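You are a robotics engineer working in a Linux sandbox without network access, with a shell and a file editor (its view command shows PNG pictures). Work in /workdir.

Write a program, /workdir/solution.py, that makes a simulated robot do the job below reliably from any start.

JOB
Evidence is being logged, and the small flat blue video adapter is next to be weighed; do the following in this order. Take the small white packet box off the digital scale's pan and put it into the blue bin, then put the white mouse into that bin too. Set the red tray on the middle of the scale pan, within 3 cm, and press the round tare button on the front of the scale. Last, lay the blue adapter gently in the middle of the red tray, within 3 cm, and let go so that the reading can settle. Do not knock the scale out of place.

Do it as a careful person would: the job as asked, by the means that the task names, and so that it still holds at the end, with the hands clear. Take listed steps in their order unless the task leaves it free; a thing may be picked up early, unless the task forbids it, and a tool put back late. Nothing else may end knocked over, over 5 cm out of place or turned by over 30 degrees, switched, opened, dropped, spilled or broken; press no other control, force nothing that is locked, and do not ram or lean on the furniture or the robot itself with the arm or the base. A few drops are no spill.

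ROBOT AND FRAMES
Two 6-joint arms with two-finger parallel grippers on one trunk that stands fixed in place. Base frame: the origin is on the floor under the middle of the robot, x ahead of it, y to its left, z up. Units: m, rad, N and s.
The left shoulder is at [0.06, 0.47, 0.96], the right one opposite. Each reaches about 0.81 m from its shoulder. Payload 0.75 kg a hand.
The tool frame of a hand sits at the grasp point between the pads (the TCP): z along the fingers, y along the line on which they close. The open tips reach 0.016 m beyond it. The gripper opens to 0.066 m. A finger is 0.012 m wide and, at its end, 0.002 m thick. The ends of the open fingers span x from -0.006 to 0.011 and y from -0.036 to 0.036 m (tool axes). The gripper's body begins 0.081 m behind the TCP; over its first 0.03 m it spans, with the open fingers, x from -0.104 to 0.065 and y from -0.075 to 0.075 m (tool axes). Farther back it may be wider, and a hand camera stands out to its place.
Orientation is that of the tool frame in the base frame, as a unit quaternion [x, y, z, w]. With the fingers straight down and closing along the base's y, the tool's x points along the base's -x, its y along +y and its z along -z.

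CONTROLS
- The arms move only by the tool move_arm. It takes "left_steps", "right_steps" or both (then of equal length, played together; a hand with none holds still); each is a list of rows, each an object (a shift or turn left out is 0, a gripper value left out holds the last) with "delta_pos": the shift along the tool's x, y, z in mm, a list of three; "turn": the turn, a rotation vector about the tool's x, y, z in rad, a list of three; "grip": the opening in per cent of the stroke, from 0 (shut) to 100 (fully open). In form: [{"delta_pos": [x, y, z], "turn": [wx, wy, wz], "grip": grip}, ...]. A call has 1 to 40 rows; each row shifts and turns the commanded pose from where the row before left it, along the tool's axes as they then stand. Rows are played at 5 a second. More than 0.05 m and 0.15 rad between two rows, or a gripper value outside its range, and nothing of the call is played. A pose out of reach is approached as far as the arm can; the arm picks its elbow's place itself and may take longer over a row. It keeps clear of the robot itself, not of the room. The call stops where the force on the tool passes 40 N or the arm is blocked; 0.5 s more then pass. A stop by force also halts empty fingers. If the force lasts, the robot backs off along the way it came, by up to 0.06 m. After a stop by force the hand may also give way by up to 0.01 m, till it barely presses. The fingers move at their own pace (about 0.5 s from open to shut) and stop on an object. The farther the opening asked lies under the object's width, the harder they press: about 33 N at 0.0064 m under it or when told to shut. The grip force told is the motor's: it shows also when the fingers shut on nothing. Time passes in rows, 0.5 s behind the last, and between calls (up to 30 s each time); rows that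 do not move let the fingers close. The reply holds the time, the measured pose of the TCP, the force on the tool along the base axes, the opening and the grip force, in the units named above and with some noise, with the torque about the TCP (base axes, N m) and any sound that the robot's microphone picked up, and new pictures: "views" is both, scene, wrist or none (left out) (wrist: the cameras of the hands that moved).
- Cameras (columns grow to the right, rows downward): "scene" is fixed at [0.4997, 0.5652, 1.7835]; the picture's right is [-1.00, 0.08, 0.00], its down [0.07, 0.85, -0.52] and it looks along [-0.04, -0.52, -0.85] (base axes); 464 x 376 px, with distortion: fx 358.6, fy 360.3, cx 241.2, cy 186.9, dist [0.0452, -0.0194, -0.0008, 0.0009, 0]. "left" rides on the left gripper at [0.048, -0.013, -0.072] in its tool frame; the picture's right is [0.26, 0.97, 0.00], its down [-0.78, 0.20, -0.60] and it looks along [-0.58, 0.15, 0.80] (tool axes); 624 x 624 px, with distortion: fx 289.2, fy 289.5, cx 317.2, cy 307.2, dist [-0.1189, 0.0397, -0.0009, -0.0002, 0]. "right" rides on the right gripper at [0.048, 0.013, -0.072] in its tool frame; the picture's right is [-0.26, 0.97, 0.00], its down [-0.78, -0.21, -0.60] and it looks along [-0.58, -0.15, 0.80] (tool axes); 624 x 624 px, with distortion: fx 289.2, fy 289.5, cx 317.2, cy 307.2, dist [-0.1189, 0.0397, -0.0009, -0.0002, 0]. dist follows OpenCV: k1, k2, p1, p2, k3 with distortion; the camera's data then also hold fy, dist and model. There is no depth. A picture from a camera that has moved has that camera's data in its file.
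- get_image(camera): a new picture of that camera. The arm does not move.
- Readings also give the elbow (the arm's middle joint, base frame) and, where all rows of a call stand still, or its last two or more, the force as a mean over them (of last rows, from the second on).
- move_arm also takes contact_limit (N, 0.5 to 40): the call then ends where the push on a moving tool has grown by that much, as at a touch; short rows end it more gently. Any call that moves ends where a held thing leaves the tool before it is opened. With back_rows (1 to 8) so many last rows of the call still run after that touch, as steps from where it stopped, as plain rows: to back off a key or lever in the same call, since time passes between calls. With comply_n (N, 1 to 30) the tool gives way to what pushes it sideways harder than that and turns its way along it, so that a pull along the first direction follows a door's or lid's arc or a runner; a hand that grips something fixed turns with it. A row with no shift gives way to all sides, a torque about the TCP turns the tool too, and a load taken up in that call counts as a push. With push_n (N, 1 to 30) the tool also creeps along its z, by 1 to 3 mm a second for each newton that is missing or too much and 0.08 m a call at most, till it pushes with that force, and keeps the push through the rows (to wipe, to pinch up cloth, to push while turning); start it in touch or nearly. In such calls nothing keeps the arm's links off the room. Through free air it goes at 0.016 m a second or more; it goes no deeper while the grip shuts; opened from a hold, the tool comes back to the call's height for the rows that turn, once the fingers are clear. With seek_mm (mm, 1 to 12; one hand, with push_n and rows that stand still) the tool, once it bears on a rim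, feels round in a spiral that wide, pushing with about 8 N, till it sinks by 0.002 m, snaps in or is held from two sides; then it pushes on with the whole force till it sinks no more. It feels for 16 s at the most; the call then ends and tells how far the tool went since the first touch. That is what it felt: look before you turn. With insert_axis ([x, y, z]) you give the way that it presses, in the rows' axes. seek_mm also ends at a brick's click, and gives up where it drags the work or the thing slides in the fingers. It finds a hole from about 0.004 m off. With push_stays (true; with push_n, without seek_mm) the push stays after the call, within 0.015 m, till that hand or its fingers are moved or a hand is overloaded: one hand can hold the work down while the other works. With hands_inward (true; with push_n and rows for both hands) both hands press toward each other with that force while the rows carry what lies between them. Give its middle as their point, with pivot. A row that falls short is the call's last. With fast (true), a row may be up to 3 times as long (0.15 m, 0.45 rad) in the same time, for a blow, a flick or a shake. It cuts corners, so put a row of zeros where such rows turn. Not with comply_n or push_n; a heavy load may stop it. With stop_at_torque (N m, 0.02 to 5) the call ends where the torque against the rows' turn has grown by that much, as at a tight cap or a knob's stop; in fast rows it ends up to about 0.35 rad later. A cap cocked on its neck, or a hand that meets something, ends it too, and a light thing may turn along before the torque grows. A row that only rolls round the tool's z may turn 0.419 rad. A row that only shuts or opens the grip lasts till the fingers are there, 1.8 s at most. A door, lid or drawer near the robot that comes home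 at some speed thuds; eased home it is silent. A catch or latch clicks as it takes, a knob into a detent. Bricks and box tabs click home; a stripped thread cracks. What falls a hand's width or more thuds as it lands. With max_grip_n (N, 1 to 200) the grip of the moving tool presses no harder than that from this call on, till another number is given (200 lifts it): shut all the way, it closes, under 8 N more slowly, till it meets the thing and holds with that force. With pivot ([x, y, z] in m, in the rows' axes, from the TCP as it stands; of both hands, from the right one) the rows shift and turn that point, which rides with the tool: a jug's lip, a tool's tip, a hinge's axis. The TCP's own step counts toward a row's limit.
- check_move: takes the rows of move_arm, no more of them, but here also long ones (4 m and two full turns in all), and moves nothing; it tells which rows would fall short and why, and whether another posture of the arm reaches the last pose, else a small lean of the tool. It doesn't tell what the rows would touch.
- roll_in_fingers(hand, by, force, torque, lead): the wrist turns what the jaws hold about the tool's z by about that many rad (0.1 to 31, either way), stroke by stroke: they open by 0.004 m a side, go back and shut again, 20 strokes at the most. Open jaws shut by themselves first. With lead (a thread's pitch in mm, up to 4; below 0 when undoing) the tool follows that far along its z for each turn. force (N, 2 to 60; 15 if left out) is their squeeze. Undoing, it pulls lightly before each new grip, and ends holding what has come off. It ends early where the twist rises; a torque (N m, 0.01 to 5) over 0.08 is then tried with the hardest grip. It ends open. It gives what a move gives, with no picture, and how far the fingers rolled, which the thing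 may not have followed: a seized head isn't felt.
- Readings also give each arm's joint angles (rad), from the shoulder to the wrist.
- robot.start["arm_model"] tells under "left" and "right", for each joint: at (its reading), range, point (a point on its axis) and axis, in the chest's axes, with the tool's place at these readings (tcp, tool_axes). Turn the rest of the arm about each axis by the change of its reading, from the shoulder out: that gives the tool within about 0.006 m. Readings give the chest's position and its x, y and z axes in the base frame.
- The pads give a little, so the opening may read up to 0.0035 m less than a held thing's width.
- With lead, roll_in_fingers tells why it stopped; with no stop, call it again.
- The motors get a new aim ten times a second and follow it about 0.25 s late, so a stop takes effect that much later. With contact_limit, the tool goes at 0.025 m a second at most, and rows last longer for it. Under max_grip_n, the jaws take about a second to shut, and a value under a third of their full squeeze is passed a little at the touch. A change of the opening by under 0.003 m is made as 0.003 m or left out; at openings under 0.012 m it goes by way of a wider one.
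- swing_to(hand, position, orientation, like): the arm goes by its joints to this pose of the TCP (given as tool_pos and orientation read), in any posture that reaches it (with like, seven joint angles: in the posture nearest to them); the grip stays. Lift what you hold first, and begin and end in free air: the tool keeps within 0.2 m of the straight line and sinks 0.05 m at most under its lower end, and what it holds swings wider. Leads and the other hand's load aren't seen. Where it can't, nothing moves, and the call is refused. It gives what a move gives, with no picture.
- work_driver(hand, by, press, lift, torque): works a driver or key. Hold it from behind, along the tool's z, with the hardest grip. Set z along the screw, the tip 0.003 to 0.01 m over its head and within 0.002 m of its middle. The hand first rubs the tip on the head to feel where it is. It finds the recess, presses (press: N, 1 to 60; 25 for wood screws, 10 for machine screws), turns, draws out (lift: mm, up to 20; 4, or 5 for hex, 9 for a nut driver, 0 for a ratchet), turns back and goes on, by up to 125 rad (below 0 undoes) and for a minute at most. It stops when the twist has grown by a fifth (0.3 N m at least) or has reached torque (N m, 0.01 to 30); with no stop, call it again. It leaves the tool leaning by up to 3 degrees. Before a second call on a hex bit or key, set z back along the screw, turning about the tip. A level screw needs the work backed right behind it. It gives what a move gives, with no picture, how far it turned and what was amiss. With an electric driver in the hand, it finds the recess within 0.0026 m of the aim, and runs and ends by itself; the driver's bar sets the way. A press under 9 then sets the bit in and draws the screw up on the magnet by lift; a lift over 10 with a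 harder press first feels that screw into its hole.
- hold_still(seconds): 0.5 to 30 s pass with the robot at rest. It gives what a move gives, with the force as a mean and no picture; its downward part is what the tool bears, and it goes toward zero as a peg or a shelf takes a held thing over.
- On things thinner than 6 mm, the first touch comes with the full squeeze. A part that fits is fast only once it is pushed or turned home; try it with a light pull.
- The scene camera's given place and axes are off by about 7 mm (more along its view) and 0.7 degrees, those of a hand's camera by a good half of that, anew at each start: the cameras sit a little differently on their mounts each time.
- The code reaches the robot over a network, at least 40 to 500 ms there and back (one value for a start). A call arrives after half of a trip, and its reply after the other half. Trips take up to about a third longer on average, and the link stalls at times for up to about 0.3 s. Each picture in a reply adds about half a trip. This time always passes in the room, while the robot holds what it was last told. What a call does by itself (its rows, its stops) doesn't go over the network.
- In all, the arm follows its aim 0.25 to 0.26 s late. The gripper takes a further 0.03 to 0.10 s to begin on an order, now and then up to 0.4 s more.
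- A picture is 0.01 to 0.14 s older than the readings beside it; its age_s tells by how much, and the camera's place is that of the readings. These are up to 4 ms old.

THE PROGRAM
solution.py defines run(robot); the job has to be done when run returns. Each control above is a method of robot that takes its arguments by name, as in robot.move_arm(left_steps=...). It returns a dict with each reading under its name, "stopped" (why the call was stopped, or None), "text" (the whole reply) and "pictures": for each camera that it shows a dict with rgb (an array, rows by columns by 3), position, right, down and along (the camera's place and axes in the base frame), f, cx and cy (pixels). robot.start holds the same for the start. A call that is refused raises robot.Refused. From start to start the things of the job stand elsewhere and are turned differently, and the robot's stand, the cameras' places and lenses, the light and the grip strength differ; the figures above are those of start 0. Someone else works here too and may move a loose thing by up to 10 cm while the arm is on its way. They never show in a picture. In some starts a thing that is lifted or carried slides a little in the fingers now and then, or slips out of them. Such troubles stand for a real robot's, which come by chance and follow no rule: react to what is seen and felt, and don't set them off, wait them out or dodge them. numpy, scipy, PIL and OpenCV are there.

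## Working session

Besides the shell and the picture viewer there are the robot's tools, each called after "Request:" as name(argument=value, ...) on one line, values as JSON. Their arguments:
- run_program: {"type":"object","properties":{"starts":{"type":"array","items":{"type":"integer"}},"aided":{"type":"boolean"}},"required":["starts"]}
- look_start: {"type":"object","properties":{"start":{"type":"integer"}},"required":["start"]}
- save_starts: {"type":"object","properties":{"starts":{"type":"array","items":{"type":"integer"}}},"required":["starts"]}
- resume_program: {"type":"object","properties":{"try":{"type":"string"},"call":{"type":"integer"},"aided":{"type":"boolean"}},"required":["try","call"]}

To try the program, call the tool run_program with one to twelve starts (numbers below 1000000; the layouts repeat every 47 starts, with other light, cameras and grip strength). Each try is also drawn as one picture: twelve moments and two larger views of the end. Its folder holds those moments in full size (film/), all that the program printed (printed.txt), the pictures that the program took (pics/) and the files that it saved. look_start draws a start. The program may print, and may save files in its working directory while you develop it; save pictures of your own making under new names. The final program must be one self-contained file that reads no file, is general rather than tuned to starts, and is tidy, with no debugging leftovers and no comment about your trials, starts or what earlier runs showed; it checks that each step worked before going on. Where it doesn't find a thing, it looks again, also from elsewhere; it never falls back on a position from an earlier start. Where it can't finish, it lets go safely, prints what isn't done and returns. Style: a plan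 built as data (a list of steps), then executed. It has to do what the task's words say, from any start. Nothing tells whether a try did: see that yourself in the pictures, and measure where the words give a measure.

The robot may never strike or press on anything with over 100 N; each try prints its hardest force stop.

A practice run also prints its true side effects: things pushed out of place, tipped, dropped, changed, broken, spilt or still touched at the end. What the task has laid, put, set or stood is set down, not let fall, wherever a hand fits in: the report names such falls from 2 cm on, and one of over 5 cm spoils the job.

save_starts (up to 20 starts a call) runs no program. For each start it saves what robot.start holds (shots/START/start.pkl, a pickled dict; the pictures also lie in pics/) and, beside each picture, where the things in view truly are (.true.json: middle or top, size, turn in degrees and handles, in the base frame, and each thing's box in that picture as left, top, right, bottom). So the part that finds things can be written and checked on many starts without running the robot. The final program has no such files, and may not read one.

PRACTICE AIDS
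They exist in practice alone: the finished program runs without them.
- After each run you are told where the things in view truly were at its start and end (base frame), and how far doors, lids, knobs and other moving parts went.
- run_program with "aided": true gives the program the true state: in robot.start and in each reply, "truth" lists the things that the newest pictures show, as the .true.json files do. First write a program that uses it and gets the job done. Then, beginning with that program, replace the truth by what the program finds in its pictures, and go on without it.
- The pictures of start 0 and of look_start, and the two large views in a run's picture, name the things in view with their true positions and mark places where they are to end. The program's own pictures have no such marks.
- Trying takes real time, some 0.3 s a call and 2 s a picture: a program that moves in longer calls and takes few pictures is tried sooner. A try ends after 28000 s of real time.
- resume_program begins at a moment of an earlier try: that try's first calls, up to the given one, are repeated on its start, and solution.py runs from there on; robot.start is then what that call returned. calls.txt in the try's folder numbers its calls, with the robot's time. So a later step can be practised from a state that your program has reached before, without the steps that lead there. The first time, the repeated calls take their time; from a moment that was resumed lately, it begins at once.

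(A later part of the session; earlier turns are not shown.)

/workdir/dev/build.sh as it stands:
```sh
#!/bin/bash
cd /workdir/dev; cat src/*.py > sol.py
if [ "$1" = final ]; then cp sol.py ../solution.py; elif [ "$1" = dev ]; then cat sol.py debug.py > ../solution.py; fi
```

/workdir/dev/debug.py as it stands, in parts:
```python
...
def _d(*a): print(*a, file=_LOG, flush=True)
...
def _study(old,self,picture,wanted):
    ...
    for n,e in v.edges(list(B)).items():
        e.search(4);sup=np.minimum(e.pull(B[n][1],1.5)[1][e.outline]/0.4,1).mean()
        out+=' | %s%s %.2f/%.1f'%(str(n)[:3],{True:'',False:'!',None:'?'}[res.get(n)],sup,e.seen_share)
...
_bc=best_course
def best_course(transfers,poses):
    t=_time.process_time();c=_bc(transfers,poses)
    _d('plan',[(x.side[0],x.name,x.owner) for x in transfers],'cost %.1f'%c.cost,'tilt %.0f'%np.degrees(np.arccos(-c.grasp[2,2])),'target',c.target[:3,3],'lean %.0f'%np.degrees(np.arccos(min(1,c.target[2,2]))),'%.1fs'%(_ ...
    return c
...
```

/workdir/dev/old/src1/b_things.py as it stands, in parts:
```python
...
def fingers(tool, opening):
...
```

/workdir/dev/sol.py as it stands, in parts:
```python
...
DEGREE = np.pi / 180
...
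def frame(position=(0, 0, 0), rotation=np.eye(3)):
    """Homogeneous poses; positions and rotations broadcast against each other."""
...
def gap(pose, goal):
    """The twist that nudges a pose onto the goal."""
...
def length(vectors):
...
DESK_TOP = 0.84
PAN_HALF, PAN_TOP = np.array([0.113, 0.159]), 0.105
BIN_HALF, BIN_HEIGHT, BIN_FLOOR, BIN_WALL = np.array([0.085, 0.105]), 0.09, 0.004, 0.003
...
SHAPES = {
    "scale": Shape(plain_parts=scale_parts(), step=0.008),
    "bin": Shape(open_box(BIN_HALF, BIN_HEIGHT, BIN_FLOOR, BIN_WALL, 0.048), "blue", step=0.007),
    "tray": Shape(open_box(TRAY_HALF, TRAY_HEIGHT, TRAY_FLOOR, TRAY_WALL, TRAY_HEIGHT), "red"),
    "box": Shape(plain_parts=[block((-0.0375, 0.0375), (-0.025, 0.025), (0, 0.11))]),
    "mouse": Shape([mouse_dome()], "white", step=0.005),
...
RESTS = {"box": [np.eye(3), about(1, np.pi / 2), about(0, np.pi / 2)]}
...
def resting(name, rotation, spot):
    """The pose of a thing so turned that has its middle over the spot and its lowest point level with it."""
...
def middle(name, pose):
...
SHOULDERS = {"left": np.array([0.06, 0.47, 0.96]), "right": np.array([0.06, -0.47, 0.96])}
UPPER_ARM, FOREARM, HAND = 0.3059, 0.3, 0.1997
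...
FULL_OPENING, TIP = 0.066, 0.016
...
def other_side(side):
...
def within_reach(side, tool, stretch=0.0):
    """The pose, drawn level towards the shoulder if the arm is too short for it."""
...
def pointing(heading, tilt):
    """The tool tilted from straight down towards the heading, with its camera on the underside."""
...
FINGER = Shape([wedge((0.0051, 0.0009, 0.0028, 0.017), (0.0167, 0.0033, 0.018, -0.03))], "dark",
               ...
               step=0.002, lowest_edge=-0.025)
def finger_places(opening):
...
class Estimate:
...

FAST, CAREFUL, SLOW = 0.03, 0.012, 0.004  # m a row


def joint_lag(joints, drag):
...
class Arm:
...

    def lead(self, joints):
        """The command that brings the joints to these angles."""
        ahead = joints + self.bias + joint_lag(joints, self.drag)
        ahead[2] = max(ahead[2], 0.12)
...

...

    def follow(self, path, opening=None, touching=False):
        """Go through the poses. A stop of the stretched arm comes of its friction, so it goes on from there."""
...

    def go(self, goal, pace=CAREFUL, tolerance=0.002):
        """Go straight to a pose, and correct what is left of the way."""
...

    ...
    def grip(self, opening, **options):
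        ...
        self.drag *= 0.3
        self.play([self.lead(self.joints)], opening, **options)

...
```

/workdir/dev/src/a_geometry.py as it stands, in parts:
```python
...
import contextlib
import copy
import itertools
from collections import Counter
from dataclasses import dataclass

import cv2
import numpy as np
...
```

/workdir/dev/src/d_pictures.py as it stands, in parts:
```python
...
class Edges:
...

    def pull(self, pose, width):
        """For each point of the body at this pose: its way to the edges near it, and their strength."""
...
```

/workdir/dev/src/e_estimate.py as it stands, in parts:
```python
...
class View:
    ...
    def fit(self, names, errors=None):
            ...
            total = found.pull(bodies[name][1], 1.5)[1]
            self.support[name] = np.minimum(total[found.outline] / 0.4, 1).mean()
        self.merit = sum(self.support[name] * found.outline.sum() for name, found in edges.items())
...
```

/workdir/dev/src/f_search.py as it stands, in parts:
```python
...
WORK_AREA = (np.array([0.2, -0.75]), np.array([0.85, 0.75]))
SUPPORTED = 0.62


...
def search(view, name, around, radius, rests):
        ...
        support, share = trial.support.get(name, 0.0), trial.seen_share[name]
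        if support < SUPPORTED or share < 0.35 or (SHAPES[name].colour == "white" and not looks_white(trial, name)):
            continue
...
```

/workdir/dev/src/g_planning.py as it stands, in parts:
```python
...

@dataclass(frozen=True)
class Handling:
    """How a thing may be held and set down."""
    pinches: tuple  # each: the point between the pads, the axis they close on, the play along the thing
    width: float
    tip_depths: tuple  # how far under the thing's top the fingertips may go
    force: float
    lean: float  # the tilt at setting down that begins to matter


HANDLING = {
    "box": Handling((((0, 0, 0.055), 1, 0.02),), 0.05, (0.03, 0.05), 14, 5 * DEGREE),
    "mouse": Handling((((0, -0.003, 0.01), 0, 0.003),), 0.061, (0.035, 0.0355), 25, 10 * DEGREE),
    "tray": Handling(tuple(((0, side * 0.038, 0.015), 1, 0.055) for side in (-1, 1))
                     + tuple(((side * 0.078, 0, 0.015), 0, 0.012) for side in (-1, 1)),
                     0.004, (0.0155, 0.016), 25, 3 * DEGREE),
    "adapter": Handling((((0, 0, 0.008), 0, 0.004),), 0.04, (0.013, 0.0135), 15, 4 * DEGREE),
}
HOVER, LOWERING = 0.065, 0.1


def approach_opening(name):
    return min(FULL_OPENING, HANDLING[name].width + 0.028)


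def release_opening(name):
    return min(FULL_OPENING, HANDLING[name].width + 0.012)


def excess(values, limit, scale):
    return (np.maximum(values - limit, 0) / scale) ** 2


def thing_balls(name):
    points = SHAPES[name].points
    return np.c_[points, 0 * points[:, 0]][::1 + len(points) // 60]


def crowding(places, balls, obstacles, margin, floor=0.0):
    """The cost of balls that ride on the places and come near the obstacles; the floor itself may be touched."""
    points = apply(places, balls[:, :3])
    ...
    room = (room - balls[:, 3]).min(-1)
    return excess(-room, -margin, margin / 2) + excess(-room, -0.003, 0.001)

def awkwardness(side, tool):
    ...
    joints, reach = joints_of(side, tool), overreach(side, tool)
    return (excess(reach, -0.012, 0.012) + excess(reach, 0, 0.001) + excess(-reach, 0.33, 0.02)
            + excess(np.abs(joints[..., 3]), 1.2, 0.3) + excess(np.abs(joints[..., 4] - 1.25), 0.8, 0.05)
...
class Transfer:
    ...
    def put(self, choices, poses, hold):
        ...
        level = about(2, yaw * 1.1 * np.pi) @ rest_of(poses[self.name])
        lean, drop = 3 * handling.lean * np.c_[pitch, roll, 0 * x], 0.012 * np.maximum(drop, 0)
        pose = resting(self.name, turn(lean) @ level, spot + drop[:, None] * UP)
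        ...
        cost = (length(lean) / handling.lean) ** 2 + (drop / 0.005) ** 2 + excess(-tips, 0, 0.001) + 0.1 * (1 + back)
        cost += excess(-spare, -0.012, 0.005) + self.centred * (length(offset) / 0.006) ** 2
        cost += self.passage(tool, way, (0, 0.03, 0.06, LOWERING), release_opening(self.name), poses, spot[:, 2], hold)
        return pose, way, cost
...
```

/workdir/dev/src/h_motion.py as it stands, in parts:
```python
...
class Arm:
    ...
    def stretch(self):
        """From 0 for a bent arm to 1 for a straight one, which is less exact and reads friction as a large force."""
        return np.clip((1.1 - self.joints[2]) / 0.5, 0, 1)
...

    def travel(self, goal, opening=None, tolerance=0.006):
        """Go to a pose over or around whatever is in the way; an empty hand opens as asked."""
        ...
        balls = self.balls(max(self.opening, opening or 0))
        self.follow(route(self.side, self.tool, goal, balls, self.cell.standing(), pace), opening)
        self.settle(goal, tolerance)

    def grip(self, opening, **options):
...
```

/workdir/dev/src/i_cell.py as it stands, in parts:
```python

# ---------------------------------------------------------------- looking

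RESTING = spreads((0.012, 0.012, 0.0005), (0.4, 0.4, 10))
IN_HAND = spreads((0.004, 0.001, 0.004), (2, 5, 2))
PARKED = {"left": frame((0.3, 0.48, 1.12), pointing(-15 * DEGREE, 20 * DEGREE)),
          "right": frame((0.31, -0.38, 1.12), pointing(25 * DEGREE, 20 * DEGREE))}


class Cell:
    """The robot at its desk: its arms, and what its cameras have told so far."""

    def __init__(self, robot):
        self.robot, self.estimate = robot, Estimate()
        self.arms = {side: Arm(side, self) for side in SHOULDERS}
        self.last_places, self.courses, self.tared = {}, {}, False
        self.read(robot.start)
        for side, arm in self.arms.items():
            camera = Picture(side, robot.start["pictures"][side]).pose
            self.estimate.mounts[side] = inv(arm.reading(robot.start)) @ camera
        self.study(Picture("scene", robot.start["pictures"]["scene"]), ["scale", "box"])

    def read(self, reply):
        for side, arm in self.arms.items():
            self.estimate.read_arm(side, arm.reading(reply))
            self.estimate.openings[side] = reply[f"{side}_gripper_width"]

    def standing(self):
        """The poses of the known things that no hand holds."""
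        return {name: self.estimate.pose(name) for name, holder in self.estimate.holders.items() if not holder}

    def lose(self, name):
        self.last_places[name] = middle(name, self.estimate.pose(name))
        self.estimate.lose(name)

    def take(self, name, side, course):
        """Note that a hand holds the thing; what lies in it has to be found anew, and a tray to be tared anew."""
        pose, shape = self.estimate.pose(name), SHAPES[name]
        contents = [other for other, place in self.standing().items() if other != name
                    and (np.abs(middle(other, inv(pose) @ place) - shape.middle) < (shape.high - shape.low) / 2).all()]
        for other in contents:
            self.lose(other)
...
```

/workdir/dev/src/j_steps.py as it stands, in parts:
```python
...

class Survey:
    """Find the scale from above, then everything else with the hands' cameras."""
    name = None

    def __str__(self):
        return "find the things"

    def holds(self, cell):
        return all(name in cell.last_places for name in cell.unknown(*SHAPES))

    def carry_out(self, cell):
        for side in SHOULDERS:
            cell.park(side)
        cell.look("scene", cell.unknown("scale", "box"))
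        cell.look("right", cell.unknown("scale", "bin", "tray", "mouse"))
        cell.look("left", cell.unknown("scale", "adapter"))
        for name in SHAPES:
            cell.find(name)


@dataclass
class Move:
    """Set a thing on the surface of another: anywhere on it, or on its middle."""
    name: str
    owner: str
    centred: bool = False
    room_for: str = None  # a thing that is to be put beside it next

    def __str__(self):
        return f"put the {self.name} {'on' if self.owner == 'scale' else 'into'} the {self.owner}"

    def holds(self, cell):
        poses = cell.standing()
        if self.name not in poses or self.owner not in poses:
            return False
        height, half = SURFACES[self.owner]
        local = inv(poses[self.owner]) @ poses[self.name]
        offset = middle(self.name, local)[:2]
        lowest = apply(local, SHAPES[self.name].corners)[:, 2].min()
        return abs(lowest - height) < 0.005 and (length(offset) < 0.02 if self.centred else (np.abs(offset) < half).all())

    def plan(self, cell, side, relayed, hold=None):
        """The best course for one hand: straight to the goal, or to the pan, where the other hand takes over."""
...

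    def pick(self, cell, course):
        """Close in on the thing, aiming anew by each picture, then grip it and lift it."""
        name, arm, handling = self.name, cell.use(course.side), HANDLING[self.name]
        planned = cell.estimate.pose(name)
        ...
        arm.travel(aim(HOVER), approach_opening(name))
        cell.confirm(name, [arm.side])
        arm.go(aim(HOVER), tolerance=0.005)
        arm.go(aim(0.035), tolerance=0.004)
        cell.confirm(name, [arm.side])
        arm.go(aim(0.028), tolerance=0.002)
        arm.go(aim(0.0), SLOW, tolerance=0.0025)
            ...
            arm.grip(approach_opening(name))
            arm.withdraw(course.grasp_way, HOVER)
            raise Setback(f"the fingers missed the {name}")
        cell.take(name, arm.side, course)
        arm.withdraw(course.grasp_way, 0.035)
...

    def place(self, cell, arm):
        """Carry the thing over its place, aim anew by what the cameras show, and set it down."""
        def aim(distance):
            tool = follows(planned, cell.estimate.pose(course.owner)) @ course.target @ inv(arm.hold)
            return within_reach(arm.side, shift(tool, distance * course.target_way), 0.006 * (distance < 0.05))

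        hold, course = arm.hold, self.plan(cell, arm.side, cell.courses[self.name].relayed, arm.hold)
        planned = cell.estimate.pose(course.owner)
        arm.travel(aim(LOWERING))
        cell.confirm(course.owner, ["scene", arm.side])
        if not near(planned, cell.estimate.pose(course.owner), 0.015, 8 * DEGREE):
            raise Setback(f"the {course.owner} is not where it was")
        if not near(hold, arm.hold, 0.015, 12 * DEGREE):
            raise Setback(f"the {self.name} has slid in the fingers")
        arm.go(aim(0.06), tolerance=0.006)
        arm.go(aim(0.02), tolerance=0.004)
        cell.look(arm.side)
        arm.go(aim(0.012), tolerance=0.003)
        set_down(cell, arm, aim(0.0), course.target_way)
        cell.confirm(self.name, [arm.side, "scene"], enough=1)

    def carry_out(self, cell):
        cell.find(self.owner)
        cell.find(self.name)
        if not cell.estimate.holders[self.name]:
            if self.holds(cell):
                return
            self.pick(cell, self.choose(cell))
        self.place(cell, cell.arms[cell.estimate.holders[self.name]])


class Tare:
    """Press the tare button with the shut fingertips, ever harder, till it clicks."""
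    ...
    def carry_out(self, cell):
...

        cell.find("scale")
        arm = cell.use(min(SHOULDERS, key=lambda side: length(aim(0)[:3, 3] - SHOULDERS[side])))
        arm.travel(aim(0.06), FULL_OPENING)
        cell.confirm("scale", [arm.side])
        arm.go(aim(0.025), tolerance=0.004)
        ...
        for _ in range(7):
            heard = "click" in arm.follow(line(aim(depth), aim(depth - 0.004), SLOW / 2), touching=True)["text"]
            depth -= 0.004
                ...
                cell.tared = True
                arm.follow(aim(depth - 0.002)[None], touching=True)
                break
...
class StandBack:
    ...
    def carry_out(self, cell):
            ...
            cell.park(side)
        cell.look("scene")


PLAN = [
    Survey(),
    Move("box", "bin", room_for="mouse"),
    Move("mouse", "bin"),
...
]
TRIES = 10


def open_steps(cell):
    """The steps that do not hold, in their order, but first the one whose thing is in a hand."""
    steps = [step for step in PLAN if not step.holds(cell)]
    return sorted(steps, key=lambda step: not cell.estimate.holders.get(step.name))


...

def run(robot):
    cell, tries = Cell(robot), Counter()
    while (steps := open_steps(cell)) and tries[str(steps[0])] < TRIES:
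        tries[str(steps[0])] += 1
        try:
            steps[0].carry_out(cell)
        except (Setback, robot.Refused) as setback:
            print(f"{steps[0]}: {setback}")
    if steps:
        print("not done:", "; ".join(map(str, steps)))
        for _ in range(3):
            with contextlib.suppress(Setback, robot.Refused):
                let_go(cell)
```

```bash
cd /workdir/dev; python3 - <<'E'
p='src/h_motion.py';s=open(p).read()
old=s[s.index("    def follow(self"):s.index("    def go(self")]
new='''    def commands(self, path):
        """The commands for a path.

        Where the lift and the elbow of a stretched arm move against each other, their friction reads as a large
        force. So there they take turns, first the one that raises the hand.
        """
        commands, last = [], self.joints
        for joints in self.cell.estimate.joints_for(self.side, path):
            self.drag = drag = np.clip(self.drag + (joints - last) / 0.003, -1, 1)
            if min(last[2], joints[2]) > STRETCHED or drag[1] * drag[2] > -0.3:
                commands.append(self.lead(joints, drag))
            else:
                lowering, raising = np.eye(6)[[1, 2] if drag[1] > 0 else [2, 1]]
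                for start, end in itertools.pairwise(np.linspace(last, joints, 2 + int(abs(joints[2] - last[2]) / 0.07))):
                    raised = end - (lowering - np.eye(6)[4]) * (lowering @ (end - start))
                    commands += 2 * [self.lead(raised, drag * (1 - 1.3 * lowering))]
                    commands += 2 * [self.lead(end, drag * (1 - 1.3 * raising))]
                self.drag = drag * (1 - 1.3 * raising)
            last = joints
        return commands, last

    def follow(self, path, opening=None, touching=False):
        """Go through the poses. A stop of the stretched arm comes of its friction, so it goes on from there."""
        for _ in range(8):
            start = self.tool
            commands, joints = self.commands(path)
            reply = self.play(commands, opening)
            if self.load and self.opening < max(HANDLING[self.load].width - 0.012, 0.0004):
                self.cell.dropped(self.load)
            if not reply["stopped"]:
                if not touching:
                    self.bias += np.clip(joints - self.joints, -0.012, 0.012)
                return reply
            if self.joints[2] > STRETCHED + 0.2:
                break
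            path = path[length(gap(path, self.tool) * spreads(1, 10)).argmin():]
        raise Setback(f"the {self.side} arm was stopped")

'''
s=s.replace(old,new)
s=s.replace('''    def lead(self, joints):
        """The command that brings the joints to these angles."""
        ahead = joints + self.bias + joint_lag(joints, self.drag)''','''    def lead(self, joints, drag):
        """The command that brings the joints to these angles."""
        ahead = joints + self.bias + joint_lag(joints, drag)''')
s=s.replace("self.play([self.lead(self.joints)], opening","self.play([self.lead(self.joints, self.drag)], opening")
s=s.replace("FAST, CAREFUL, SLOW = 0.03, 0.012, 0.004  # m a row\n","FAST, CAREFUL, SLOW = 0.03, 0.012, 0.004  # m a row\nSTRETCHED = 0.65  # the elbow's bend\n")
open(p,'w').write(s)
E
bash build.sh; cat > x_stair.py <<'E'

def _run(robot):
    global STRETCHED
    cell=Cell(robot)
    for side in SHOULDERS: cell.park(side)
    for side,heading in (('left',-0.3),('right',0.25)):
        arm=cell.arms[side];rot=pointing(heading,40*DEGREE)
        def at(r,z):
            wz=z+HAND*np.cos(40*DEGREE)-0.96
            w=SHOULDERS[side]+np.r_[np.sqrt(r*r-wz*wz)*np.array([np.cos(heading),np.sin(heading)]),wz]
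            return frame(w+HAND*rot[:,2],rot)
        arm.follow(line(arm.tool,at(0.54,1.03),FAST))
        for mode in (0.0,0.65):
            for pace in (0.008,0.021):
                for r in (0.597,0.55):
                    STRETCHED=mode;_d('mode',mode,'pace',pace,'r',r)
                    try:
                        path=line(arm.tool,at(r,1.03),pace)
                        for k in range(8):
                            commands,j=arm.commands(path);rep=arm.play(commands)
                            _d('    rows',len(commands),'bend %.2f'%arm.joints[2],'F %.0f'%length(np.array(rep[side+'_ft_force'])),'err',gap(path[-1],arm.tool)[:3]*1000,'STOP' if rep['stopped'] else '')
                            if not rep['stopped']: break
                            path = path[length(gap(path, arm.tool) * spreads(1, 10)).argmin():]
                        if r>0.59 and pace<0.01:
                            for dr,dz in((-0.004,0),(0,0),(-0.012,0),(-0.008,0.002),(-0.016,0),(0,0)):
                                rep=arm.play(arm.commands(at(r+dr,1.03+dz)[None])[0]);_d('      step bend %.2f'%arm.joints[2],'F %.0f'%length(np.array(rep[side+'_ft_force'])),'err',gap(at(r+dr,1.03+dz),arm.tool)[:3]*1000,'STOP' if rep['stopped'] else '')
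                    except Setback: pass
        STRETCHED=0.65;cell.park(side)
E
cat sol.py debug.py x_stair.py > ../solution.py
```

```text
(no output)
```

Request:
run_program(starts=[45], aided=true)

```text
start 45: the program ran to its end; ended at 257 s after 69 calls; force stops 24, the hardest at 40 N; side effects: none; picture: runs/011_start45/film.png
truly, at the start (base frame, m): screen wipes box middle [0.56, 0.19, 1.0], turned 180.0 degrees; parts bin middle [0.639, -0.016, 0.885], turned -100.0 degrees; mouse middle [0.389, 0.013, 0.857], turned -10.0 degrees; reject tray middle [0.484, -0.255, 0.852], turned 180.0 degrees; parcel scale pan top [0.56, 0.26, 0.945], turned -90.0 degrees; parcel scale tare button middle [0.397, 0.2, 0.904], slid to -0.0 (shut 0.0, open 0.002); video adapter middle [0.466, 0.465, 0.848], turned -165.0 degrees; parcel scale middle [0.54, 0.26, 1.05], turned -90.0 degrees
truly, at the end (base frame, m): screen wipes box middle [0.575, 0.212, 1.001], turned 168.0 degrees; parts bin middle [0.639, -0.016, 0.885], turned -100.0 degrees; mouse middle [0.389, 0.013, 0.857], turned -10.0 degrees; reject tray middle [0.484, -0.255, 0.852], turned 180.0 degrees; parcel scale pan top [0.59, 0.282, 0.947], turned -101.0 degrees; parcel scale tare button middle [0.418, 0.255, 0.906], slid to -0.0 (shut 0.0, open 0.002); video adapter middle [0.475, 0.471, 0.848], turned -158.0 degrees; mouse middle [0.57, -0.45, 0.857], turned -95.0 degrees; parcel scale middle [0.571, 0.284, 1.052], turned -101.0 degrees
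truly, parts that move: parcel scale tare button slides from 0 (shut) to 2 (open) mm: -0 at the start, -0 to -0 on the way, -0 at the end
```

```bash
cd /workdir; grep -v "^   #.*STOP" runs/011_start45/dbg.txt | cut -c1-110 | awk '/^mode/{c++} c>8' 
```

```text
mode 0.0 pace 0.008 r 0.597
    rows 8 bend 0.34 F 36 err [ 0.547 -2.469  0.7  ] 
      step bend 0.40 F 36 err [-0.173 -0.302 -1.3  ] STOP
      step bend 0.33 F 32 err [-0.153 -0.169  6.5  ] 
      step bend 0.52 F 38 err [0.302 0.137 6.9  ] 
      step bend 0.46 F 36 err [0.409 0.07  8.7  ] 
      step bend 0.57 F 37 err [-0.404  0.008  8.2  ] 
      step bend 0.31 F 36 err [0.947 0.231 8.6  ] 
mode 0.0 pace 0.008 r 0.55
    rows 7 bend 0.86 F 28 err [0.183 0.754 5.3  ] 
mode 0.0 pace 0.021 r 0.597
    rows 3 bend 0.34 F 36 err [0.447 0.531 6.9  ] 
mode 0.0 pace 0.021 r 0.55
    rows 3 bend 0.87 F 30 err [0.383 0.454 5.4  ] 
mode 0.65 pace 0.008 r 0.597
    rows 31 bend 0.33 F 24 err [ 0.347 -1.869  3.   ] 
      step bend 0.39 F 21 err [ 2.427 -1.502  2.5  ] 
      step bend 0.35 F 33 err [-2.353 -0.669  3.   ] 
      step bend 0.53 F 25 err [1.302 0.237 1.   ] 
      step bend 0.45 F 35 err [0.309 0.77  4.1  ] 
      step bend 0.55 F 5 err [ 1.096 -0.092 11.1  ] 
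      step bend 0.32 F 27 err [-0.353 -0.769  3.4  ] 
mode 0.65 pace 0.008 r 0.55
    rows 35 bend 0.86 F 29 err [ 0.583 -0.346  4.7  ] 
mode 0.65 pace 0.021 r 0.597
    rows 29 bend 0.36 F 3 err [-1.153  0.331  3.8  ] 
mode 0.65 pace 0.021 r 0.55
    rows 29 bend 0.86 F 29 err [0.083 0.554 5.3  ] 
   #69 t257 r n14 to [ 0.31 -0.38  1.12] err [-1.1 -0.6 -0.6] 1.2 F[11.6, 2.1, 6.5] w66.0
```

```bash
cd /workdir; grep -v "^   #.*STOP" runs/011_start45/dbg.txt | cut -c1-80 | awk '/^mode/{c++} c>0 && c<=8' | tr -s ' ' | paste - - | column -t -s$'\t' | head -40
```

```text
bash: column: command not found
```

```bash
cd /workdir; grep -v "^   #.*STOP" runs/011_start45/dbg.txt | cut -c1-80 | awk '/^mode/{c++} c>0 && c<=8' | tr -s ' ' | sed 's/err //; s/\(\.[0-9]\)[0-9]*\([] ]\)/\1\2/g' | paste - - - | head -30
```

```text
mode 0.0 pace 0.0 r 0.597	 rows 9 bend 0.8 F 29 [-44.3 14.9 -11.9 ] STOP	 rows 8 bend 0.6 F 28 [-30.9 10.3 23.1 ] STOP
 rows 5 bend 0.6 F 19 [-28.6 9.0 20.3 ] STOP	 rows 5 bend 0.5 F 22 [-12.7 6.0 20.4 ] STOP	 rows 3 bend 0.4 F 24 [-11.6 5.9 20.7 ] STOP
 rows 3 bend 0.4 F 24 [-8.9 4.4 20.9 ] STOP	 rows 2 bend 0.4 F 26 [-7.3 3.9 20.8 ] STOP	 rows 2 bend 0.3 F 28 [-1.2 2.6 21.1 ] STOP
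 step bend 0.4 F 30 [-2.5 2.5 21.1 ] 	 step bend 0.3 F 27 [-3.4 2.4 22. ] STOP	 step bend 0.5 F 37 [-1.7 1.8 15.2 ] 
 step bend 0.4 F 30 [-0.6 3.2 15.7 ] STOP	 step bend 0.5 F 39 [-2.2 -0.0 14.3 ] 	 step bend 0.3 F 27 [-5.2 2.0 26.5 ] STOP
mode 0.0 pace 0.0 r 0.55	 rows 7 bend 0.5 F 36 [ 33.7 -10.1 36.4 ] STOP	 rows 7 bend 0.8 F 31 [ 1.0 -1.0 5.7 ] 
mode 0.0 pace 0.0 r 0.597	 rows 3 bend 0.3 F 27 [ 0.5 0.7 11.8 ] STOP	 rows 1 bend 0.3 F 30 [-1.5 1.8 11.9 ] 
mode 0.0 pace 0.0 r 0.55	 rows 3 bend 0.8 F 30 [-1.0 0.2 14. ] 	mode 0.6 pace 0.0 r 0.597
 rows 31 bend 0.3 F 28 [-9.9 1.0 29.2 ] STOP	 rows 28 bend 0.4 F 15 [-6.5 4.6 25.2 ] STOP	 rows 28 bend 0.3 F 27 [-6.4 0.6 25.9 ] STOP
 rows 28 bend 0.3 F 15 [-10.6 5.1 41.7 ] STOP	 rows 28 bend 0.3 F 33 [-14.7 7.1 48.2 ] STOP	 rows 28 bend 0.4 F 27 [-8.8 2.0 18.1 ] STOP
 rows 24 bend 0.4 F 30 [-9.7 4.9 19.4 ] STOP	 rows 24 bend 0.4 F 28 [-10.2 2.2 19.2 ] STOP	 step bend 0.4 F 10 [-1.7 2.2 24.9 ] 
 step bend 0.3 F 25 [-6.9 3.2 30.9 ] STOP	 step bend 0.5 F 16 [-3.4 2.0 17.2 ] 	 step bend 0.4 F 39 [-2.8 2.1 11.7 ] 
 step bend 0.5 F 18 [-2.1 0.3 16.3 ] 	 step bend 0.3 F 33 [-3.4 -0.2 33.5 ] 	mode 0.6 pace 0.0 r 0.55
 rows 32 bend 0.8 F 30 [-1.5 -1.6 13.9 ] 	mode 0.6 pace 0.0 r 0.597	 rows 29 bend 0.3 F 39 [-1.9 5.8 31.6 ] 
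mode 0.6 pace 0.0 r 0.55	 rows 29 bend 0.3 F 10 [40.0 -8.1 45.7 ] STOP	 rows 25 bend 0.8 F 31 [-0.2 0.3 1.9 ] 
 #43 t166 l n16 to [0.3 0.4 1.1] [-1. -0.7 -2. ] 1.0 F[11.0, -0.8, 8.4	 #44 t170 r n13 to [ 0.6 -0.3 1.0 ] [ 1. -2.1 -7.5] 0.7 F[-20.6, -4	
```

```bash
cd /workdir/dev; python3 - <<'E'
def edit(p,*pairs):
    s=open(p).read()
    for a,b in pairs:
        assert s.count(a)==1,(p,a,s.count(a))
        s=s.replace(a,b)
    open(p,'w').write(s)
def between(p,a,b):
    s=open(p).read();return s[s.index(a):s.index(b) if b else None]

edit('src/a_geometry.py',("import copy\nimport itertools\nfrom collections import Counter\nfrom dataclasses import dataclass\n","import copy\nimport functools\nimport itertools\nfrom collections import Counter\nfrom dataclasses import dataclass, replace\n"))
edit('src/d_pictures.py',
('''    def pull(self, pose, width):''','''    def spill(self):
        """Which outline points have the body's own colour beyond them, as they would not if it were there."""
        if self.shape.colour not in ("red", "blue"):
            return np.zeros(len(self.pixels), bool)
        return self.coloured & (self.picture.sample(self.shape.colour, (self.pixels + 4 * self.normals)[None])[0] > 0.55)

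    def pull(self, pose, width):'''))
edit('src/e_estimate.py',
("self.support[name] = np.minimum(total[found.outline] / 0.4, 1).mean()","self.support[name] = np.where(found.spill(), -1, np.minimum(total / 0.4, 1))[found.outline].mean()"))
edit('src/f_search.py',
("SUPPORTED = 0.62\n","CLEAR, SUPPORTED, REFUTED = 0.78, 0.62, 0.35  # shares of a thing's outline that a picture bears out\n"),
("if support < SUPPORTED or share","if support < CLEAR or share"))

p='src/g_planning.py'
edit(p,
("HOVER, LOWERING = 0.065, 0.1","HOVER, LOWERING = 0.065, 0.11"),
(between(p,"def thing_balls","def crowding"),'''@functools.cache
def thing_balls(name):
    """Points spread evenly over the thing's edges, as balls of no size."""
    points = np.vstack([SHAPES[name].corners, SHAPES[name].points])
    chosen, apart = [], length(points - SHAPES[name].middle)
    for _ in range(44):
        chosen.append(points[apart.argmax()])
        apart = np.minimum(apart, length(points - chosen[-1]))
    return np.c_[chosen, np.zeros(len(chosen))]


'''),
("excess(-room, -0.003, 0.001)","excess(-room, -0.004, 0.0006)"),
("excess(reach, -0.012, 0.012)","excess(reach, -0.025, 0.015)"),
("(0, 0.03, 0.06, LOWERING)","(0, 0.035, 0.065, 0.088, LOWERING)"),
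("excess(-spare, -0.012, 0.005) +","excess(-spare, -0.012, 0.005) + excess(-spare, -0.005, 0.0006) +"),
("0.012 * np.maximum(drop, 0)","0.014 * np.maximum(drop, 0)"),
(between(p,"@dataclass\nclass Course",None),'''@dataclass
class Course:
    """Transfers with the choices made for them, and for the first one the grasp and the pose at letting go."""
    transfers: list
    choices: np.ndarray
    cost: float
    grasp: np.ndarray
    grasp_way: np.ndarray
    target: np.ndarray
    target_way: np.ndarray


def play_through(transfers, choices, poses):
    """The cost of each row of choices for transfers done one after the other, and the poses of the first."""
    poses, total, first = dict(poses), 0, None
    for transfer, own in zip(transfers, np.split(choices, len(transfers), axis=1)):
        grasp, grasp_way, cost, hold = np.zeros((len(own), 4, 4)), np.zeros((len(own), 3)), 0, transfer.hold
        if hold is None:
            grasp, grasp_way, cost = transfer.take(own, poses)
            hold = inv(grasp) @ poses[transfer.name]
        if transfer.name != transfers[0].name:
            cost = np.minimum(cost, 10 + np.log1p(cost))  # a later thing can be handed over on the pan
        target, target_way, put_cost = transfer.put(own, poses, hold)
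        total = total + cost + put_cost
        first = first or (grasp, grasp_way, target, target_way)
    return total, first


def climb(transfers, poses, start=None):
    """Good choices for the transfers: random ones are varied and mixed, and ever fewer of the best are kept."""
    size, rounds = Transfer.CHOICES, 14 * len(transfers) + 8
    choices = RANDOM.uniform(-1, 1, (2000, size * len(transfers)))
    choices *= np.tile([1, 1, 1, 1, 1, 1, 0.3, 0.6, 0.6, 1, 0.4, 0.4, 0.5, 1], len(transfers))
    if start is not None:
        choices[0] = start
    costs = play_through(transfers, choices, poses)[0]
    for count, step in zip(np.geomspace(80, 3, rounds).astype(int), np.geomspace(0.5, 0.04, rounds)):
        order = np.argsort(costs)[:count]
        choices, costs = choices[order], costs[order]
        shape = (count, 400 // count, choices.shape[1])
        change = RANDOM.normal(size=shape) * step * RANDOM.lognormal(0, 0.8, shape[:2] + (1,))
        tries = np.clip(choices[:, None] + change * (RANDOM.random(shape) < 3.5 / shape[2]), -1, 1)
        mixed = RANDOM.random(shape[:2] + (len(transfers),)) < 0.1 * (len(transfers) > 1)
        tries = np.where(mixed.repeat(size, -1), choices[RANDOM.integers(count, size=shape[:2])], tries)
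        tried = play_through(transfers, tries.reshape(-1, shape[2]), poses)[0].reshape(shape[:2])
        better = tried.min(1) < costs
        choices[better], costs[better] = tries[np.arange(count), tried.argmin(1)][better], tried.min(1)[better]
    best = choices[costs.argmin()]
    return Course(transfers, best, costs.min(), *(part[0] for part in play_through(transfers, best[None], poses)[1]))


def best_course(transfers, poses, start=None):
    """The course of least cost; the search is repeated where the room is tight but not hopelessly so."""
    courses = [climb(transfers, poses, start)]
    while len(courses) < 3 and 6 * len(transfers) < min(course.cost for course in courses) < 300:
        courses.append(climb(transfers, poses))
    return min(courses, key=lambda course: course.cost)
'''))

p='src/h_motion.py'
edit(p,
(between(p,"    def follow(self","    def travel(self"),'''    def follow(self, path, opening=None, touching=False):
        """Go through the poses. A stop of the stretched arm may come of its friction, so it tries on from there."""
        for _ in range(4):
            commands, joints = self.commands(path)
            reply = self.play(commands, opening)
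            if self.load and self.opening < max(HANDLING[self.load].width - 0.012, 0.0004):
                self.cell.dropped(self.load)
            if not reply["stopped"]:
                if not touching:
                    self.bias += np.clip(joints - self.joints, -0.012, 0.012)
                return reply
            if self.joints[2] > STRETCHED + 0.15:
                break
            path = path[length(gap(path, self.tool) * spreads(1, 10)).argmin():]
        self.cell.bumped(self)

    def go(self, goal, pace=CAREFUL, tolerance=0.002):
        """Go straight to a pose."""
        self.arrive(within_reach(self.side, line(self.tool, goal, pace), 0.006), tolerance)

    def arrive(self, path, tolerance, opening=None):
        """Follow the path and correct what is left of the way; where something blocks it, go back a little."""
        way_back = np.concatenate([path[-2::-1], self.tool[None]])[:4]
        self.follow(path, opening)
        tolerance += 0.003 * self.stretch
        for _ in range(3):
            before = self.tool
            if near(before, path[-1], tolerance, 10 * tolerance):
                break
            self.follow(path[-1:])
            if near(self.tool, before, 0.003, 1) and not near(self.tool, path[-1], 0.01, 1):
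                self.bias[:] = 0
                self.follow(way_back)
                self.cell.bumped(self)

'''),
('''        self.follow(route(self.side, self.tool, goal, balls, self.cell.standing(), pace), opening)
        self.settle(goal, tolerance)
''','''        self.arrive(route(self.side, self.tool, goal, balls, self.cell.standing(), pace), tolerance, opening)
'''),
("which is less exact and reads friction as a large force","which is less exact"))

open('src/i_cell.py','w').write('''

# ---------------------------------------------------------------- looking

RESTING = spreads((0.012, 0.012, 0.0005), (0.4, 0.4, 10))
IN_HAND = spreads((0.004, 0.001, 0.004), (2, 5, 2))
PARKED = {"left": frame((0.3, 0.48, 1.12), pointing(-15 * DEGREE, 20 * DEGREE)),
          "right": frame((0.31, -0.38, 1.12), pointing(25 * DEGREE, 20 * DEGREE))}


class Cell:
    """The robot at its desk: its arms, and what its cameras have told so far."""

    def __init__(self, robot):
        self.robot, self.estimate = robot, Estimate()
        self.arms = {side: Arm(side, self) for side in SHOULDERS}
        self.sought = {}  # the things that need a close look, with the spot where each was last
        self.courses, self.surveyed, self.tared = {}, False, False
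        self.read(robot.start)
        for side, arm in self.arms.items():
            camera = Picture(side, robot.start["pictures"][side]).pose
            self.estimate.mounts[side] = inv(arm.reading(robot.start)) @ camera
        self.study(Picture("scene", robot.start["pictures"]["scene"]), ["scale", "box"])

    def read(self, reply):
        for side, arm in self.arms.items():
            self.estimate.read_arm(side, arm.reading(reply))
            self.estimate.openings[side] = reply[f"{side}_gripper_width"]

    def standing(self):
        """The poses of the known things that no hand holds."""
        return {name: self.estimate.pose(name) for name, holder in self.estimate.holders.items() if not holder}

    def unknown(self, *names):
        return [name for name in names if name not in self.estimate.anchors]

    def contents(self, owner):
        if owner not in ("bin", "tray"):
            return []
        shape, to_owner = SHAPES[owner], inv(self.estimate.pose(owner))
        return [name for name, pose in self.standing().items() if name != owner
                and (np.abs(middle(name, to_owner @ pose) - shape.middle) < (shape.high - shape.low) / 2).all()]

    def doubt(self, *names):
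        for name in names:
            self.sought[name] = middle(name, self.estimate.pose(name))
            self.doubt(*self.contents(name))

    def take(self, name, side, course):
        """Note that a hand holds the thing; what lies in it has to be found anew, and an empty tray tared anew."""
        contents = self.contents(name)
        self.tared &= name != "tray" or bool(contents)
        for other in contents:
            self.estimate.lose(other)
        self.courses[name] = course
        self.estimate.put(name, self.estimate.pose(name), IN_HAND, side)

    def dropped(self, name):
        self.doubt(name)
        self.estimate.lose(name)
        raise Setback(f"the {name} slipped out of the fingers")

    def bumped(self, arm):
        points = apply(arm.tool, arm.balls(arm.opening)[:, :3])
        self.doubt(*(name for name, pose in self.standing().items()
                     if name != "scale" and SHAPES[name].distance(pose, points).min() < 0.06))
        raise Setback(f"the {arm.side} arm was stopped")

    def look(self, camera, wanted=()):
        """Bring the estimate up to date by a new picture, and tell which things it bears out or refutes."""
        picture = Picture(camera, self.robot.get_image(camera=camera)["pictures"][camera])
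        if camera != "scene":
            self.estimate.read_arm(camera, picture.pose @ inv(self.estimate.mounts[camera]))
        return self.study(picture, wanted)

    def confirm(self, name, *cameras, unseen=False):
        """Make sure that the thing is where it is taken to be; the first camera that can tell decides."""
        verdicts = [self.look(camera, [name]) for camera in cameras]
        if not next((verdict[name] for verdict in verdicts if name in verdict), unseen):
            self.doubt(name)
            raise Setback(f"the {name} is not where it was")

    def study(self, picture, wanted):
        """Fit the known things to the picture, and search it for the wanted ones."""
        estimate = self.estimate
        for name, holder in estimate.holders.items():
            if holder:
                estimate.drift(name, 1.0, IN_HAND / 2)
            else:
                play = 0.0003 if name == "scale" else 0.003 if name in wanted else 0.001
                estimate.drift(name, (1, 1, 0, 0, 0, 1), spreads((play, play, 0.0005), (0.3, 0.3, 600 * play)))
        names, load = list(estimate.anchors), estimate.held_by(picture.camera)
        if picture.camera != "scene" and not load:
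            names += [0, 1]
        view = self.register(picture, names)
        if view.support.get(load, 1) < SUPPORTED:
            estimate.drift(load, 1.0, 2 * IN_HAND)
            view = self.register(picture, names)
        supports, shares = dict(view.support), dict(view.seen_share)
        if min(supports.values(), default=1) < SUPPORTED:
            names = [name for name in names if supports.get(name, 1) >= SUPPORTED]
            view = self.register(picture, names)
        found = {}
        for name in wanted:
            pose = self.search_for(view, name, supports.get(name, 0), shares.get(name, 0))
            if pose is not None:
                found[name] = pose
                view.estimate.put(name, pose, RESTING)
        for name, pose in found.items():
            if name in estimate.anchors:
                self.doubt(*self.contents(name))
            estimate.put(name, pose, RESTING)
        if found:
            view = View(picture, estimate).fit(list(dict.fromkeys([*names, *found])), view.estimate.errors)
        self.estimate = view.estimate
        verdicts = {name: support >= SUPPORTED for name, support in supports.items()
                    if shares[name] > 0.2 and not REFUTED < support < SUPPORTED}
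        return {**verdicts, **dict.fromkeys(found, True)}

    def register(self, picture, names):
        view = View(picture, self.estimate)
        fits = [View(picture, self.estimate).fit(names, start) for start in [None, *view.guesses(names)]]
        return max(fits, key=lambda fit: fit.merit - fit.strain / 4)

    def search_for(self, view, name, support, share):
        """A pose for the thing that fits clearly better than the one it has, if any. Only a hand's camera is
        sharp enough to overrule what is known."""
        estimate, rests = view.estimate, RESTS.get(name, [np.eye(3)])
        if name in estimate.anchors:
            if view.picture.camera == "scene" or support > (CLEAR if name == "scale" else 0.97):
                return None
            if share < 0.3 and name not in self.sought:
                return None
            pose, score = search(view, name, middle(name, estimate.pose(name)), 0.03 if support > CLEAR else 0.13, rests)
            return pose if score > support * share ** 0.2 + 0.03 else None
        if name in self.sought:
            return search(view, name, self.sought[name], 0.22, rests)[0]
        if name == "box" and "scale" in estimate.anchors and not self.surveyed:
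            return search(view, name, estimate.pose("scale")[:3, 3] + PAN_TOP * UP, 0.2, rests[:1])[0]
        return search(view, name, np.zeros(3), 9, rests if self.surveyed else rests[:1])[0]

    def use(self, side):
        """The arm, once the other one is out of its way."""
        self.park(other_side(side))
        return self.arms[side]

    def parked(self, side):
        return near(self.arms[side].tool, PARKED[side], 0.04, 0.3)

    def park(self, side):
        if not self.parked(side):
            self.arms[side].travel(PARKED[side], FULL_OPENING, 0.02)

    def viewpoint(self, side, spot, aside):
        """The cost and the pose from which a hand's camera best sees the spot from above, past fingers and load."""
        arm, mount, count = self.arms[side], self.estimate.mounts[side], 3000
        way = spot - SHOULDERS[side]
        tools = frame(spot * (1, 1, 0) + RANDOM.uniform((-0.3, -0.25, 1.0), (0.1, 0.25, 1.2), (count, 3)),
                      pointing(np.arctan2(way[1], way[0]) + RANDOM.uniform(-1.2, 1.2, count), RANDOM.uniform(0, 1, count)))
        tools = within_reach(side, tools, -0.03)
        probes = apply(inv(tools @ mount), spot + np.vstack([ring(0.04, 4), ring(0.12, 8)])).reshape(-1, 3)
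        hidden = np.abs(probes[:, :2]).max(1) > probes[:, 2]
        before = [(FINGER, place) for place in finger_places(arm.opening if arm.load else FULL_OPENING)]
        for shape, pose in before + ([(SHAPES[arm.load], arm.hold)] if arm.load else []):
            hidden |= shape.hits(inv(mount) @ pose, probes, shrink=-0.005).any(0)
        off = (tools @ mount)[:, :3, 3] - spot - (0, aside, 0.28)
        costs = 30 * hidden.reshape(count, -1).mean(1) + (length(off) / 0.08) ** 2 + awkwardness(side, tools)
        best = np.argsort(costs)[:300]
        costs = costs[best] + crowding(tools[best], arm.balls(FULL_OPENING), self.standing(), 0.04)
        return costs.min() + 2 * self.parked(side), tools[best[costs.argmin()]]

    def look_at(self, spot, name, aside=0.0):
        """Bring a hand's camera to bear on a spot, and tell whether it shows the thing."""
        views = {side: self.viewpoint(side, spot, aside) for side in SHOULDERS}
        side = min(views, key=lambda side: views[side][0])
        self.use(side).travel(views[side][1], FULL_OPENING, 0.02)
        return self.look(side, [name]).get(name)

    def find_again(self, name):
        """Look from three sides at the spot where the thing was last."""
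        spot = self.sought[name]
        spot[2] = self.estimate.ground(name, spot[None])[0]
        found = any(self.look_at(spot + 0.02 * UP, name, aside) for aside in (0.0, 0.12, -0.12))
        del self.sought[name]
        if found:
            return True
        if name in ("box", "mouse") and DESK_TOP < spot[2] < DESK_TOP + BIN_HEIGHT:
            self.estimate.put(name, resting(name, np.eye(3), spot), RESTING)  # it went into the bin, and is not outside
            return True
        self.estimate.lose(name)
        return False

    def find(self, name):
        """Look for a thing where it was, then all over the desk; a sighting counts once a close look confirms it."""
        if name in self.sought and self.find_again(name):
            return
        for y, x in itertools.product((0.4, -0.2, 0.1, -0.5), (0.42, 0.62)):
            if self.look("scene", [name]).get(name):
                self.doubt(name)
                if self.find_again(name):
                    return
            if self.look_at(np.array([x, y, DESK_TOP]), name):
                self.doubt(name)
                if self.find_again(name):
                    return
        raise Setback(f"the {name} is nowhere to be seen")
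''')

p='src/j_steps.py'
edit(p,
(between(p,"class Survey:","@dataclass\nclass Move"),'''class Survey:
    """Look over the desk with all three cameras."""
    name = None

    def __str__(self):
        return "look over the desk"

    def holds(self, cell):
        return cell.surveyed

    def carry_out(self, cell):
        for side in SHOULDERS:
            cell.park(side)
        cell.look("scene", cell.unknown("scale", "box"))
        cell.look("right", cell.unknown("scale", "bin", "tray", "mouse"))
        cell.look("left", cell.unknown("scale", "adapter"))
        cell.doubt(*{"bin"} & set(cell.standing()))
        cell.surveyed = True


class Find:
    """Take a close look at each thing that is missing or in doubt."""
    name = None

    def __str__(self):
        return "find the things"

    def missing(self, cell):
        """What lay in the tray when it was lifted is looked for once the tray stands again."""
        unknown = [] if cell.estimate.holders.get("tray") else cell.unknown(*SHAPES)
        return [name for name in SHAPES if name in cell.sought or name in unknown]

    def holds(self, cell):
        return not self.missing(cell)

    def carry_out(self, cell):
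        cell.find(self.missing(cell)[0])


'''),
(between(p,"    def plan(self","    def pick(self"),'''    def poses(self, cell):
        return {**cell.standing(), self.name: cell.estimate.pose(self.name)}

    def choose(self, cell, arm=None):
        """The best course: straight to the goal, or by way of the pan, where a hand takes the thing anew."""
        def distance(side, name):
            return length((poses[name][:3, 3] - SHOULDERS[side])[:2])

        poses, hold = self.poses(cell), arm.hold if arm else None
        sides = sorted(SHOULDERS, key=lambda side: distance(side, self.owner))
        takers = [arm.side] if arm else [side for side in sides if distance(side, self.name) < 0.76]
        putters = [side for side in sides if distance(side, self.owner) < 0.82]
        options = [(0, [Transfer(side, self.name, self.owner, self.centred, hold)]) for side in takers if side in putters]
        options += [(8, [Transfer(taker, self.name, "scale", False, hold), Transfer(putter, self.name, self.owner, self.centred)])
                    for taker in takers for putter in putters if arm or taker != putter]
        after = [Transfer(sides[0], self.room_for, self.owner, False)] if self.room_for else []
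        best, least = None, 300
        for handicap, transfers in options:
            if least > handicap + 5 * len(transfers + after):
                course = best_course(transfers + after, poses)
                if course.cost + handicap < least:
                    best, least = course, course.cost + handicap
        if best is None:
            raise Setback(f"no hand gets the {self.name} there")
        return best

    def revise(self, cell, arm):
        """The course for the thing as it now sits in the fingers."""
        old = cell.courses[self.name]
        course = best_course([replace(old.transfers[0], hold=arm.hold), *old.transfers[1:]], self.poses(cell), old.choices)
        return course if course.cost < old.cost + 15 else self.choose(cell, arm)

'''),
("cell.use(course.side)","cell.use(course.transfers[0].side)"),
("""        cell.confirm(name, [arm.side])
        arm.go(aim(HOVER), tolerance=0.005)
        arm.go(aim(0.035), tolerance=0.004)
        cell.confirm(name, [arm.side])
""","""        cell.confirm(name, arm.side)
        arm.go(aim(HOVER), tolerance=0.005)
        arm.go(aim(0.035), tolerance=0.004)
        cell.confirm(name, arm.side, unseen=True)
"""),
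("""            arm.withdraw(course.grasp_way, HOVER)
            raise""","""            arm.withdraw(course.grasp_way, HOVER)
            cell.doubt(name)
            raise"""),
(between(p,"    def place(self","class Tare:"),'''    def place(self, cell, arm):
        """Carry the thing over its place, aim anew by what the cameras show, and set it down."""
        def aim(distance):
            pose = cell.estimate.pose(owner)
            if not near(pose, planned, 0.015, 8 * DEGREE):
                raise Setback(f"the {owner} is not where it was")
            if not near(arm.hold, hold, 0.015, 12 * DEGREE):
                raise Setback(f"the {self.name} has slid in the fingers")
            tool = follows(planned, pose) @ course.target @ inv(arm.hold)
            return within_reach(arm.side, shift(tool, distance * course.target_way), 0.006 * (distance < 0.05))

        course, hold = self.revise(cell, arm), arm.hold
        owner = course.transfers[0].owner
        planned = cell.estimate.pose(owner)
        arm.travel(aim(LOWERING))
        cell.confirm(owner, arm.side, "scene", unseen=True)
        arm.go(aim(LOWERING), tolerance=0.005)
        arm.go(aim(0.06), tolerance=0.006)
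        arm.go(aim(0.02), tolerance=0.004)
        cell.confirm(owner, arm.side, unseen=True)
        arm.go(aim(0.012), tolerance=0.003)
        set_down(cell, arm, aim(0.0), course.target_way)
        cell.confirm(self.name, arm.side)

    def carry_out(self, cell):
        if not cell.estimate.holders[self.name]:
            self.pick(cell, self.choose(cell))
        self.place(cell, cell.use(cell.estimate.holders[self.name]))


'''),
("""        cell.find("scale")
""",""),
("""cell.confirm("scale", [arm.side])""","""cell.confirm("scale", arm.side, unseen=True)"""),
("aim(depth - 0.002)[None]","line(aim(depth), aim(depth - 0.004), SLOW / 2)"),
("""        cell.look("scene")


PLAN = [
    Survey(),
""","""        verdicts = cell.look("scene")
        cell.doubt(*(name for name in ("tray", "adapter") if not verdicts.get(name, True)))


PLAN = [
    Survey(),
    Find(),
"""),
("TRIES = 10\n","MOST_SETBACKS, MOST_ROUNDS = 7, 60\n"),
('''    """The steps that do not hold, in their order, but first the one whose thing is in a hand."""
    steps = [step for step in PLAN if not step.holds(cell)]
    return sorted(steps, key=lambda step: not cell.estimate.holders.get(step.name))
''','''    """The steps that do not hold, in their order, but after the looking first the one whose thing is in a hand."""
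    steps = [step for step in PLAN if not step.holds(cell)]
    return sorted(steps, key=lambda step: not (isinstance(step, (Survey, Find)) or cell.estimate.holders.get(step.name)))
'''),
(between(p,"def run(robot)",None),'''def run(robot):
    cell, setbacks = Cell(robot), Counter()
    for _ in range(MOST_ROUNDS):
        steps = open_steps(cell)
        if not steps:
            return
        if setbacks[str(steps[0])] >= MOST_SETBACKS:
            break
        try:
            steps[0].carry_out(cell)
        except (Setback, robot.Refused) as setback:
            setbacks[str(steps[0])] += 1
            print(f"{steps[0]}: {setback}")
    for _ in range(3):
        with contextlib.suppress(Setback, robot.Refused):
            let_go(cell)
    print("not done:", "; ".join(map(str, open_steps(cell))))
'''))
s=open('debug.py').read()
s=s.replace("def best_course(transfers,poses):\n    t=_time.process_time();c=_bc(transfers,poses)","def best_course(transfers,poses,start=None):\n    t=_time.process_time();c=_bc(transfers,poses,start)")
s=s.replace("sup=np.minimum(e.pull(B[n][1],1.5)[1][e.outline]/0.4,1).mean()","sup=np.where(e.spill(),-1,np.minimum(e.pull(B[n][1],1.5)[1]/0.4,1))[e.outline].mean()")
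s=s.replace("[(x.side[0],x.name,x.owner) for x in transfers]","' '.join('%s:%s>%s'%(x.side[0],x.name,x.owner) for x in transfers)")
open('debug.py','w').write(s)
E
bash build.sh dev; cat fake.py | head -60; OMP_NUM_THREADS=1 timeout 500 python3 fake.py 2>&1 | tail -20
```

```text
# kinematic stand-in to catch plain errors: replays start pictures, moves perfectly
from ana2 import *
import sol
st,T=shot(2)
class R:
    start=st;Refused=RuntimeError
    def __init__(s): s.p={h:read(st,h) for h in SHOULDERS};s.w={h:0.066 for h in SHOULDERS};s.n=0
    def move_arm(s,left_steps=(),right_steps=(),**k):
        for h,rows in(('left',left_steps),('right',right_steps)):
            assert len(rows)<=40
            for r in rows:
                d=np.array(r.get('delta_pos',[0,0,0]))/1000;w=np.array(r.get('turn',[0,0,0]));assert length(d)<=0.05 and length(w)<=0.15
                s.p[h]=s.p[h]@frame(d,turn(w))
                if 'grip' in r: s.w[h]=max(r['grip']*0.00066,s.width if r['grip']==0 else 0)
            s.n+=len(rows)
        o=dict(stopped=None,text='click')
        for h in SHOULDERS: o.update({h+'_tool_pos':s.p[h][:3,3],h+'_orientation':Rotation.from_matrix(s.p[h][:3,:3]).as_quat(),h+'_gripper_width':s.w[h]})
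        return o
r=R();c=Cell(r)
for n,p in T.items(): c.estimate.put(n,p,RESTING)
c.look=lambda *a:dict.fromkeys(SHAPES,True)
for k in range(8):
    if not open_steps(c): break
    step=open_steps(c)[0]
    r.width=HANDLING[step.name].width if step.name in HANDLING else 0;t=time.time()
    step.carry_out(c);print(step,r.n,time.time()-t)
look over the desk 17 0.249647855758667
find the things 28 0.17850542068481445
put the box into the bin 471 16.165815353393555
put the mouse into the bin 690 6.410494089126587
put the tray on the scale 956 5.271783351898193
press the tare button 1082 0.3656578063964844
put the adapter into the tray 1380 6.201509237289429
take the hands away 1434 0.17288923263549805
```

```bash
cd /workdir/dev; python3 - <<'E'
p='src/h_motion.py';s=open(p).read()
a="""            if self.load and self.opening < max(HANDLING[self.load].width - 0.012, 0.0004):
"""
b="""            if self.load and ("left the tool" in str(reply["stopped"])
                              or self.opening < max(HANDLING[self.load].width - 0.012, 0.0004)):
"""
assert a in s;open(p,'w').write(s.replace(a,b))
E
bash build.sh dev
```

```text
(no output)
```

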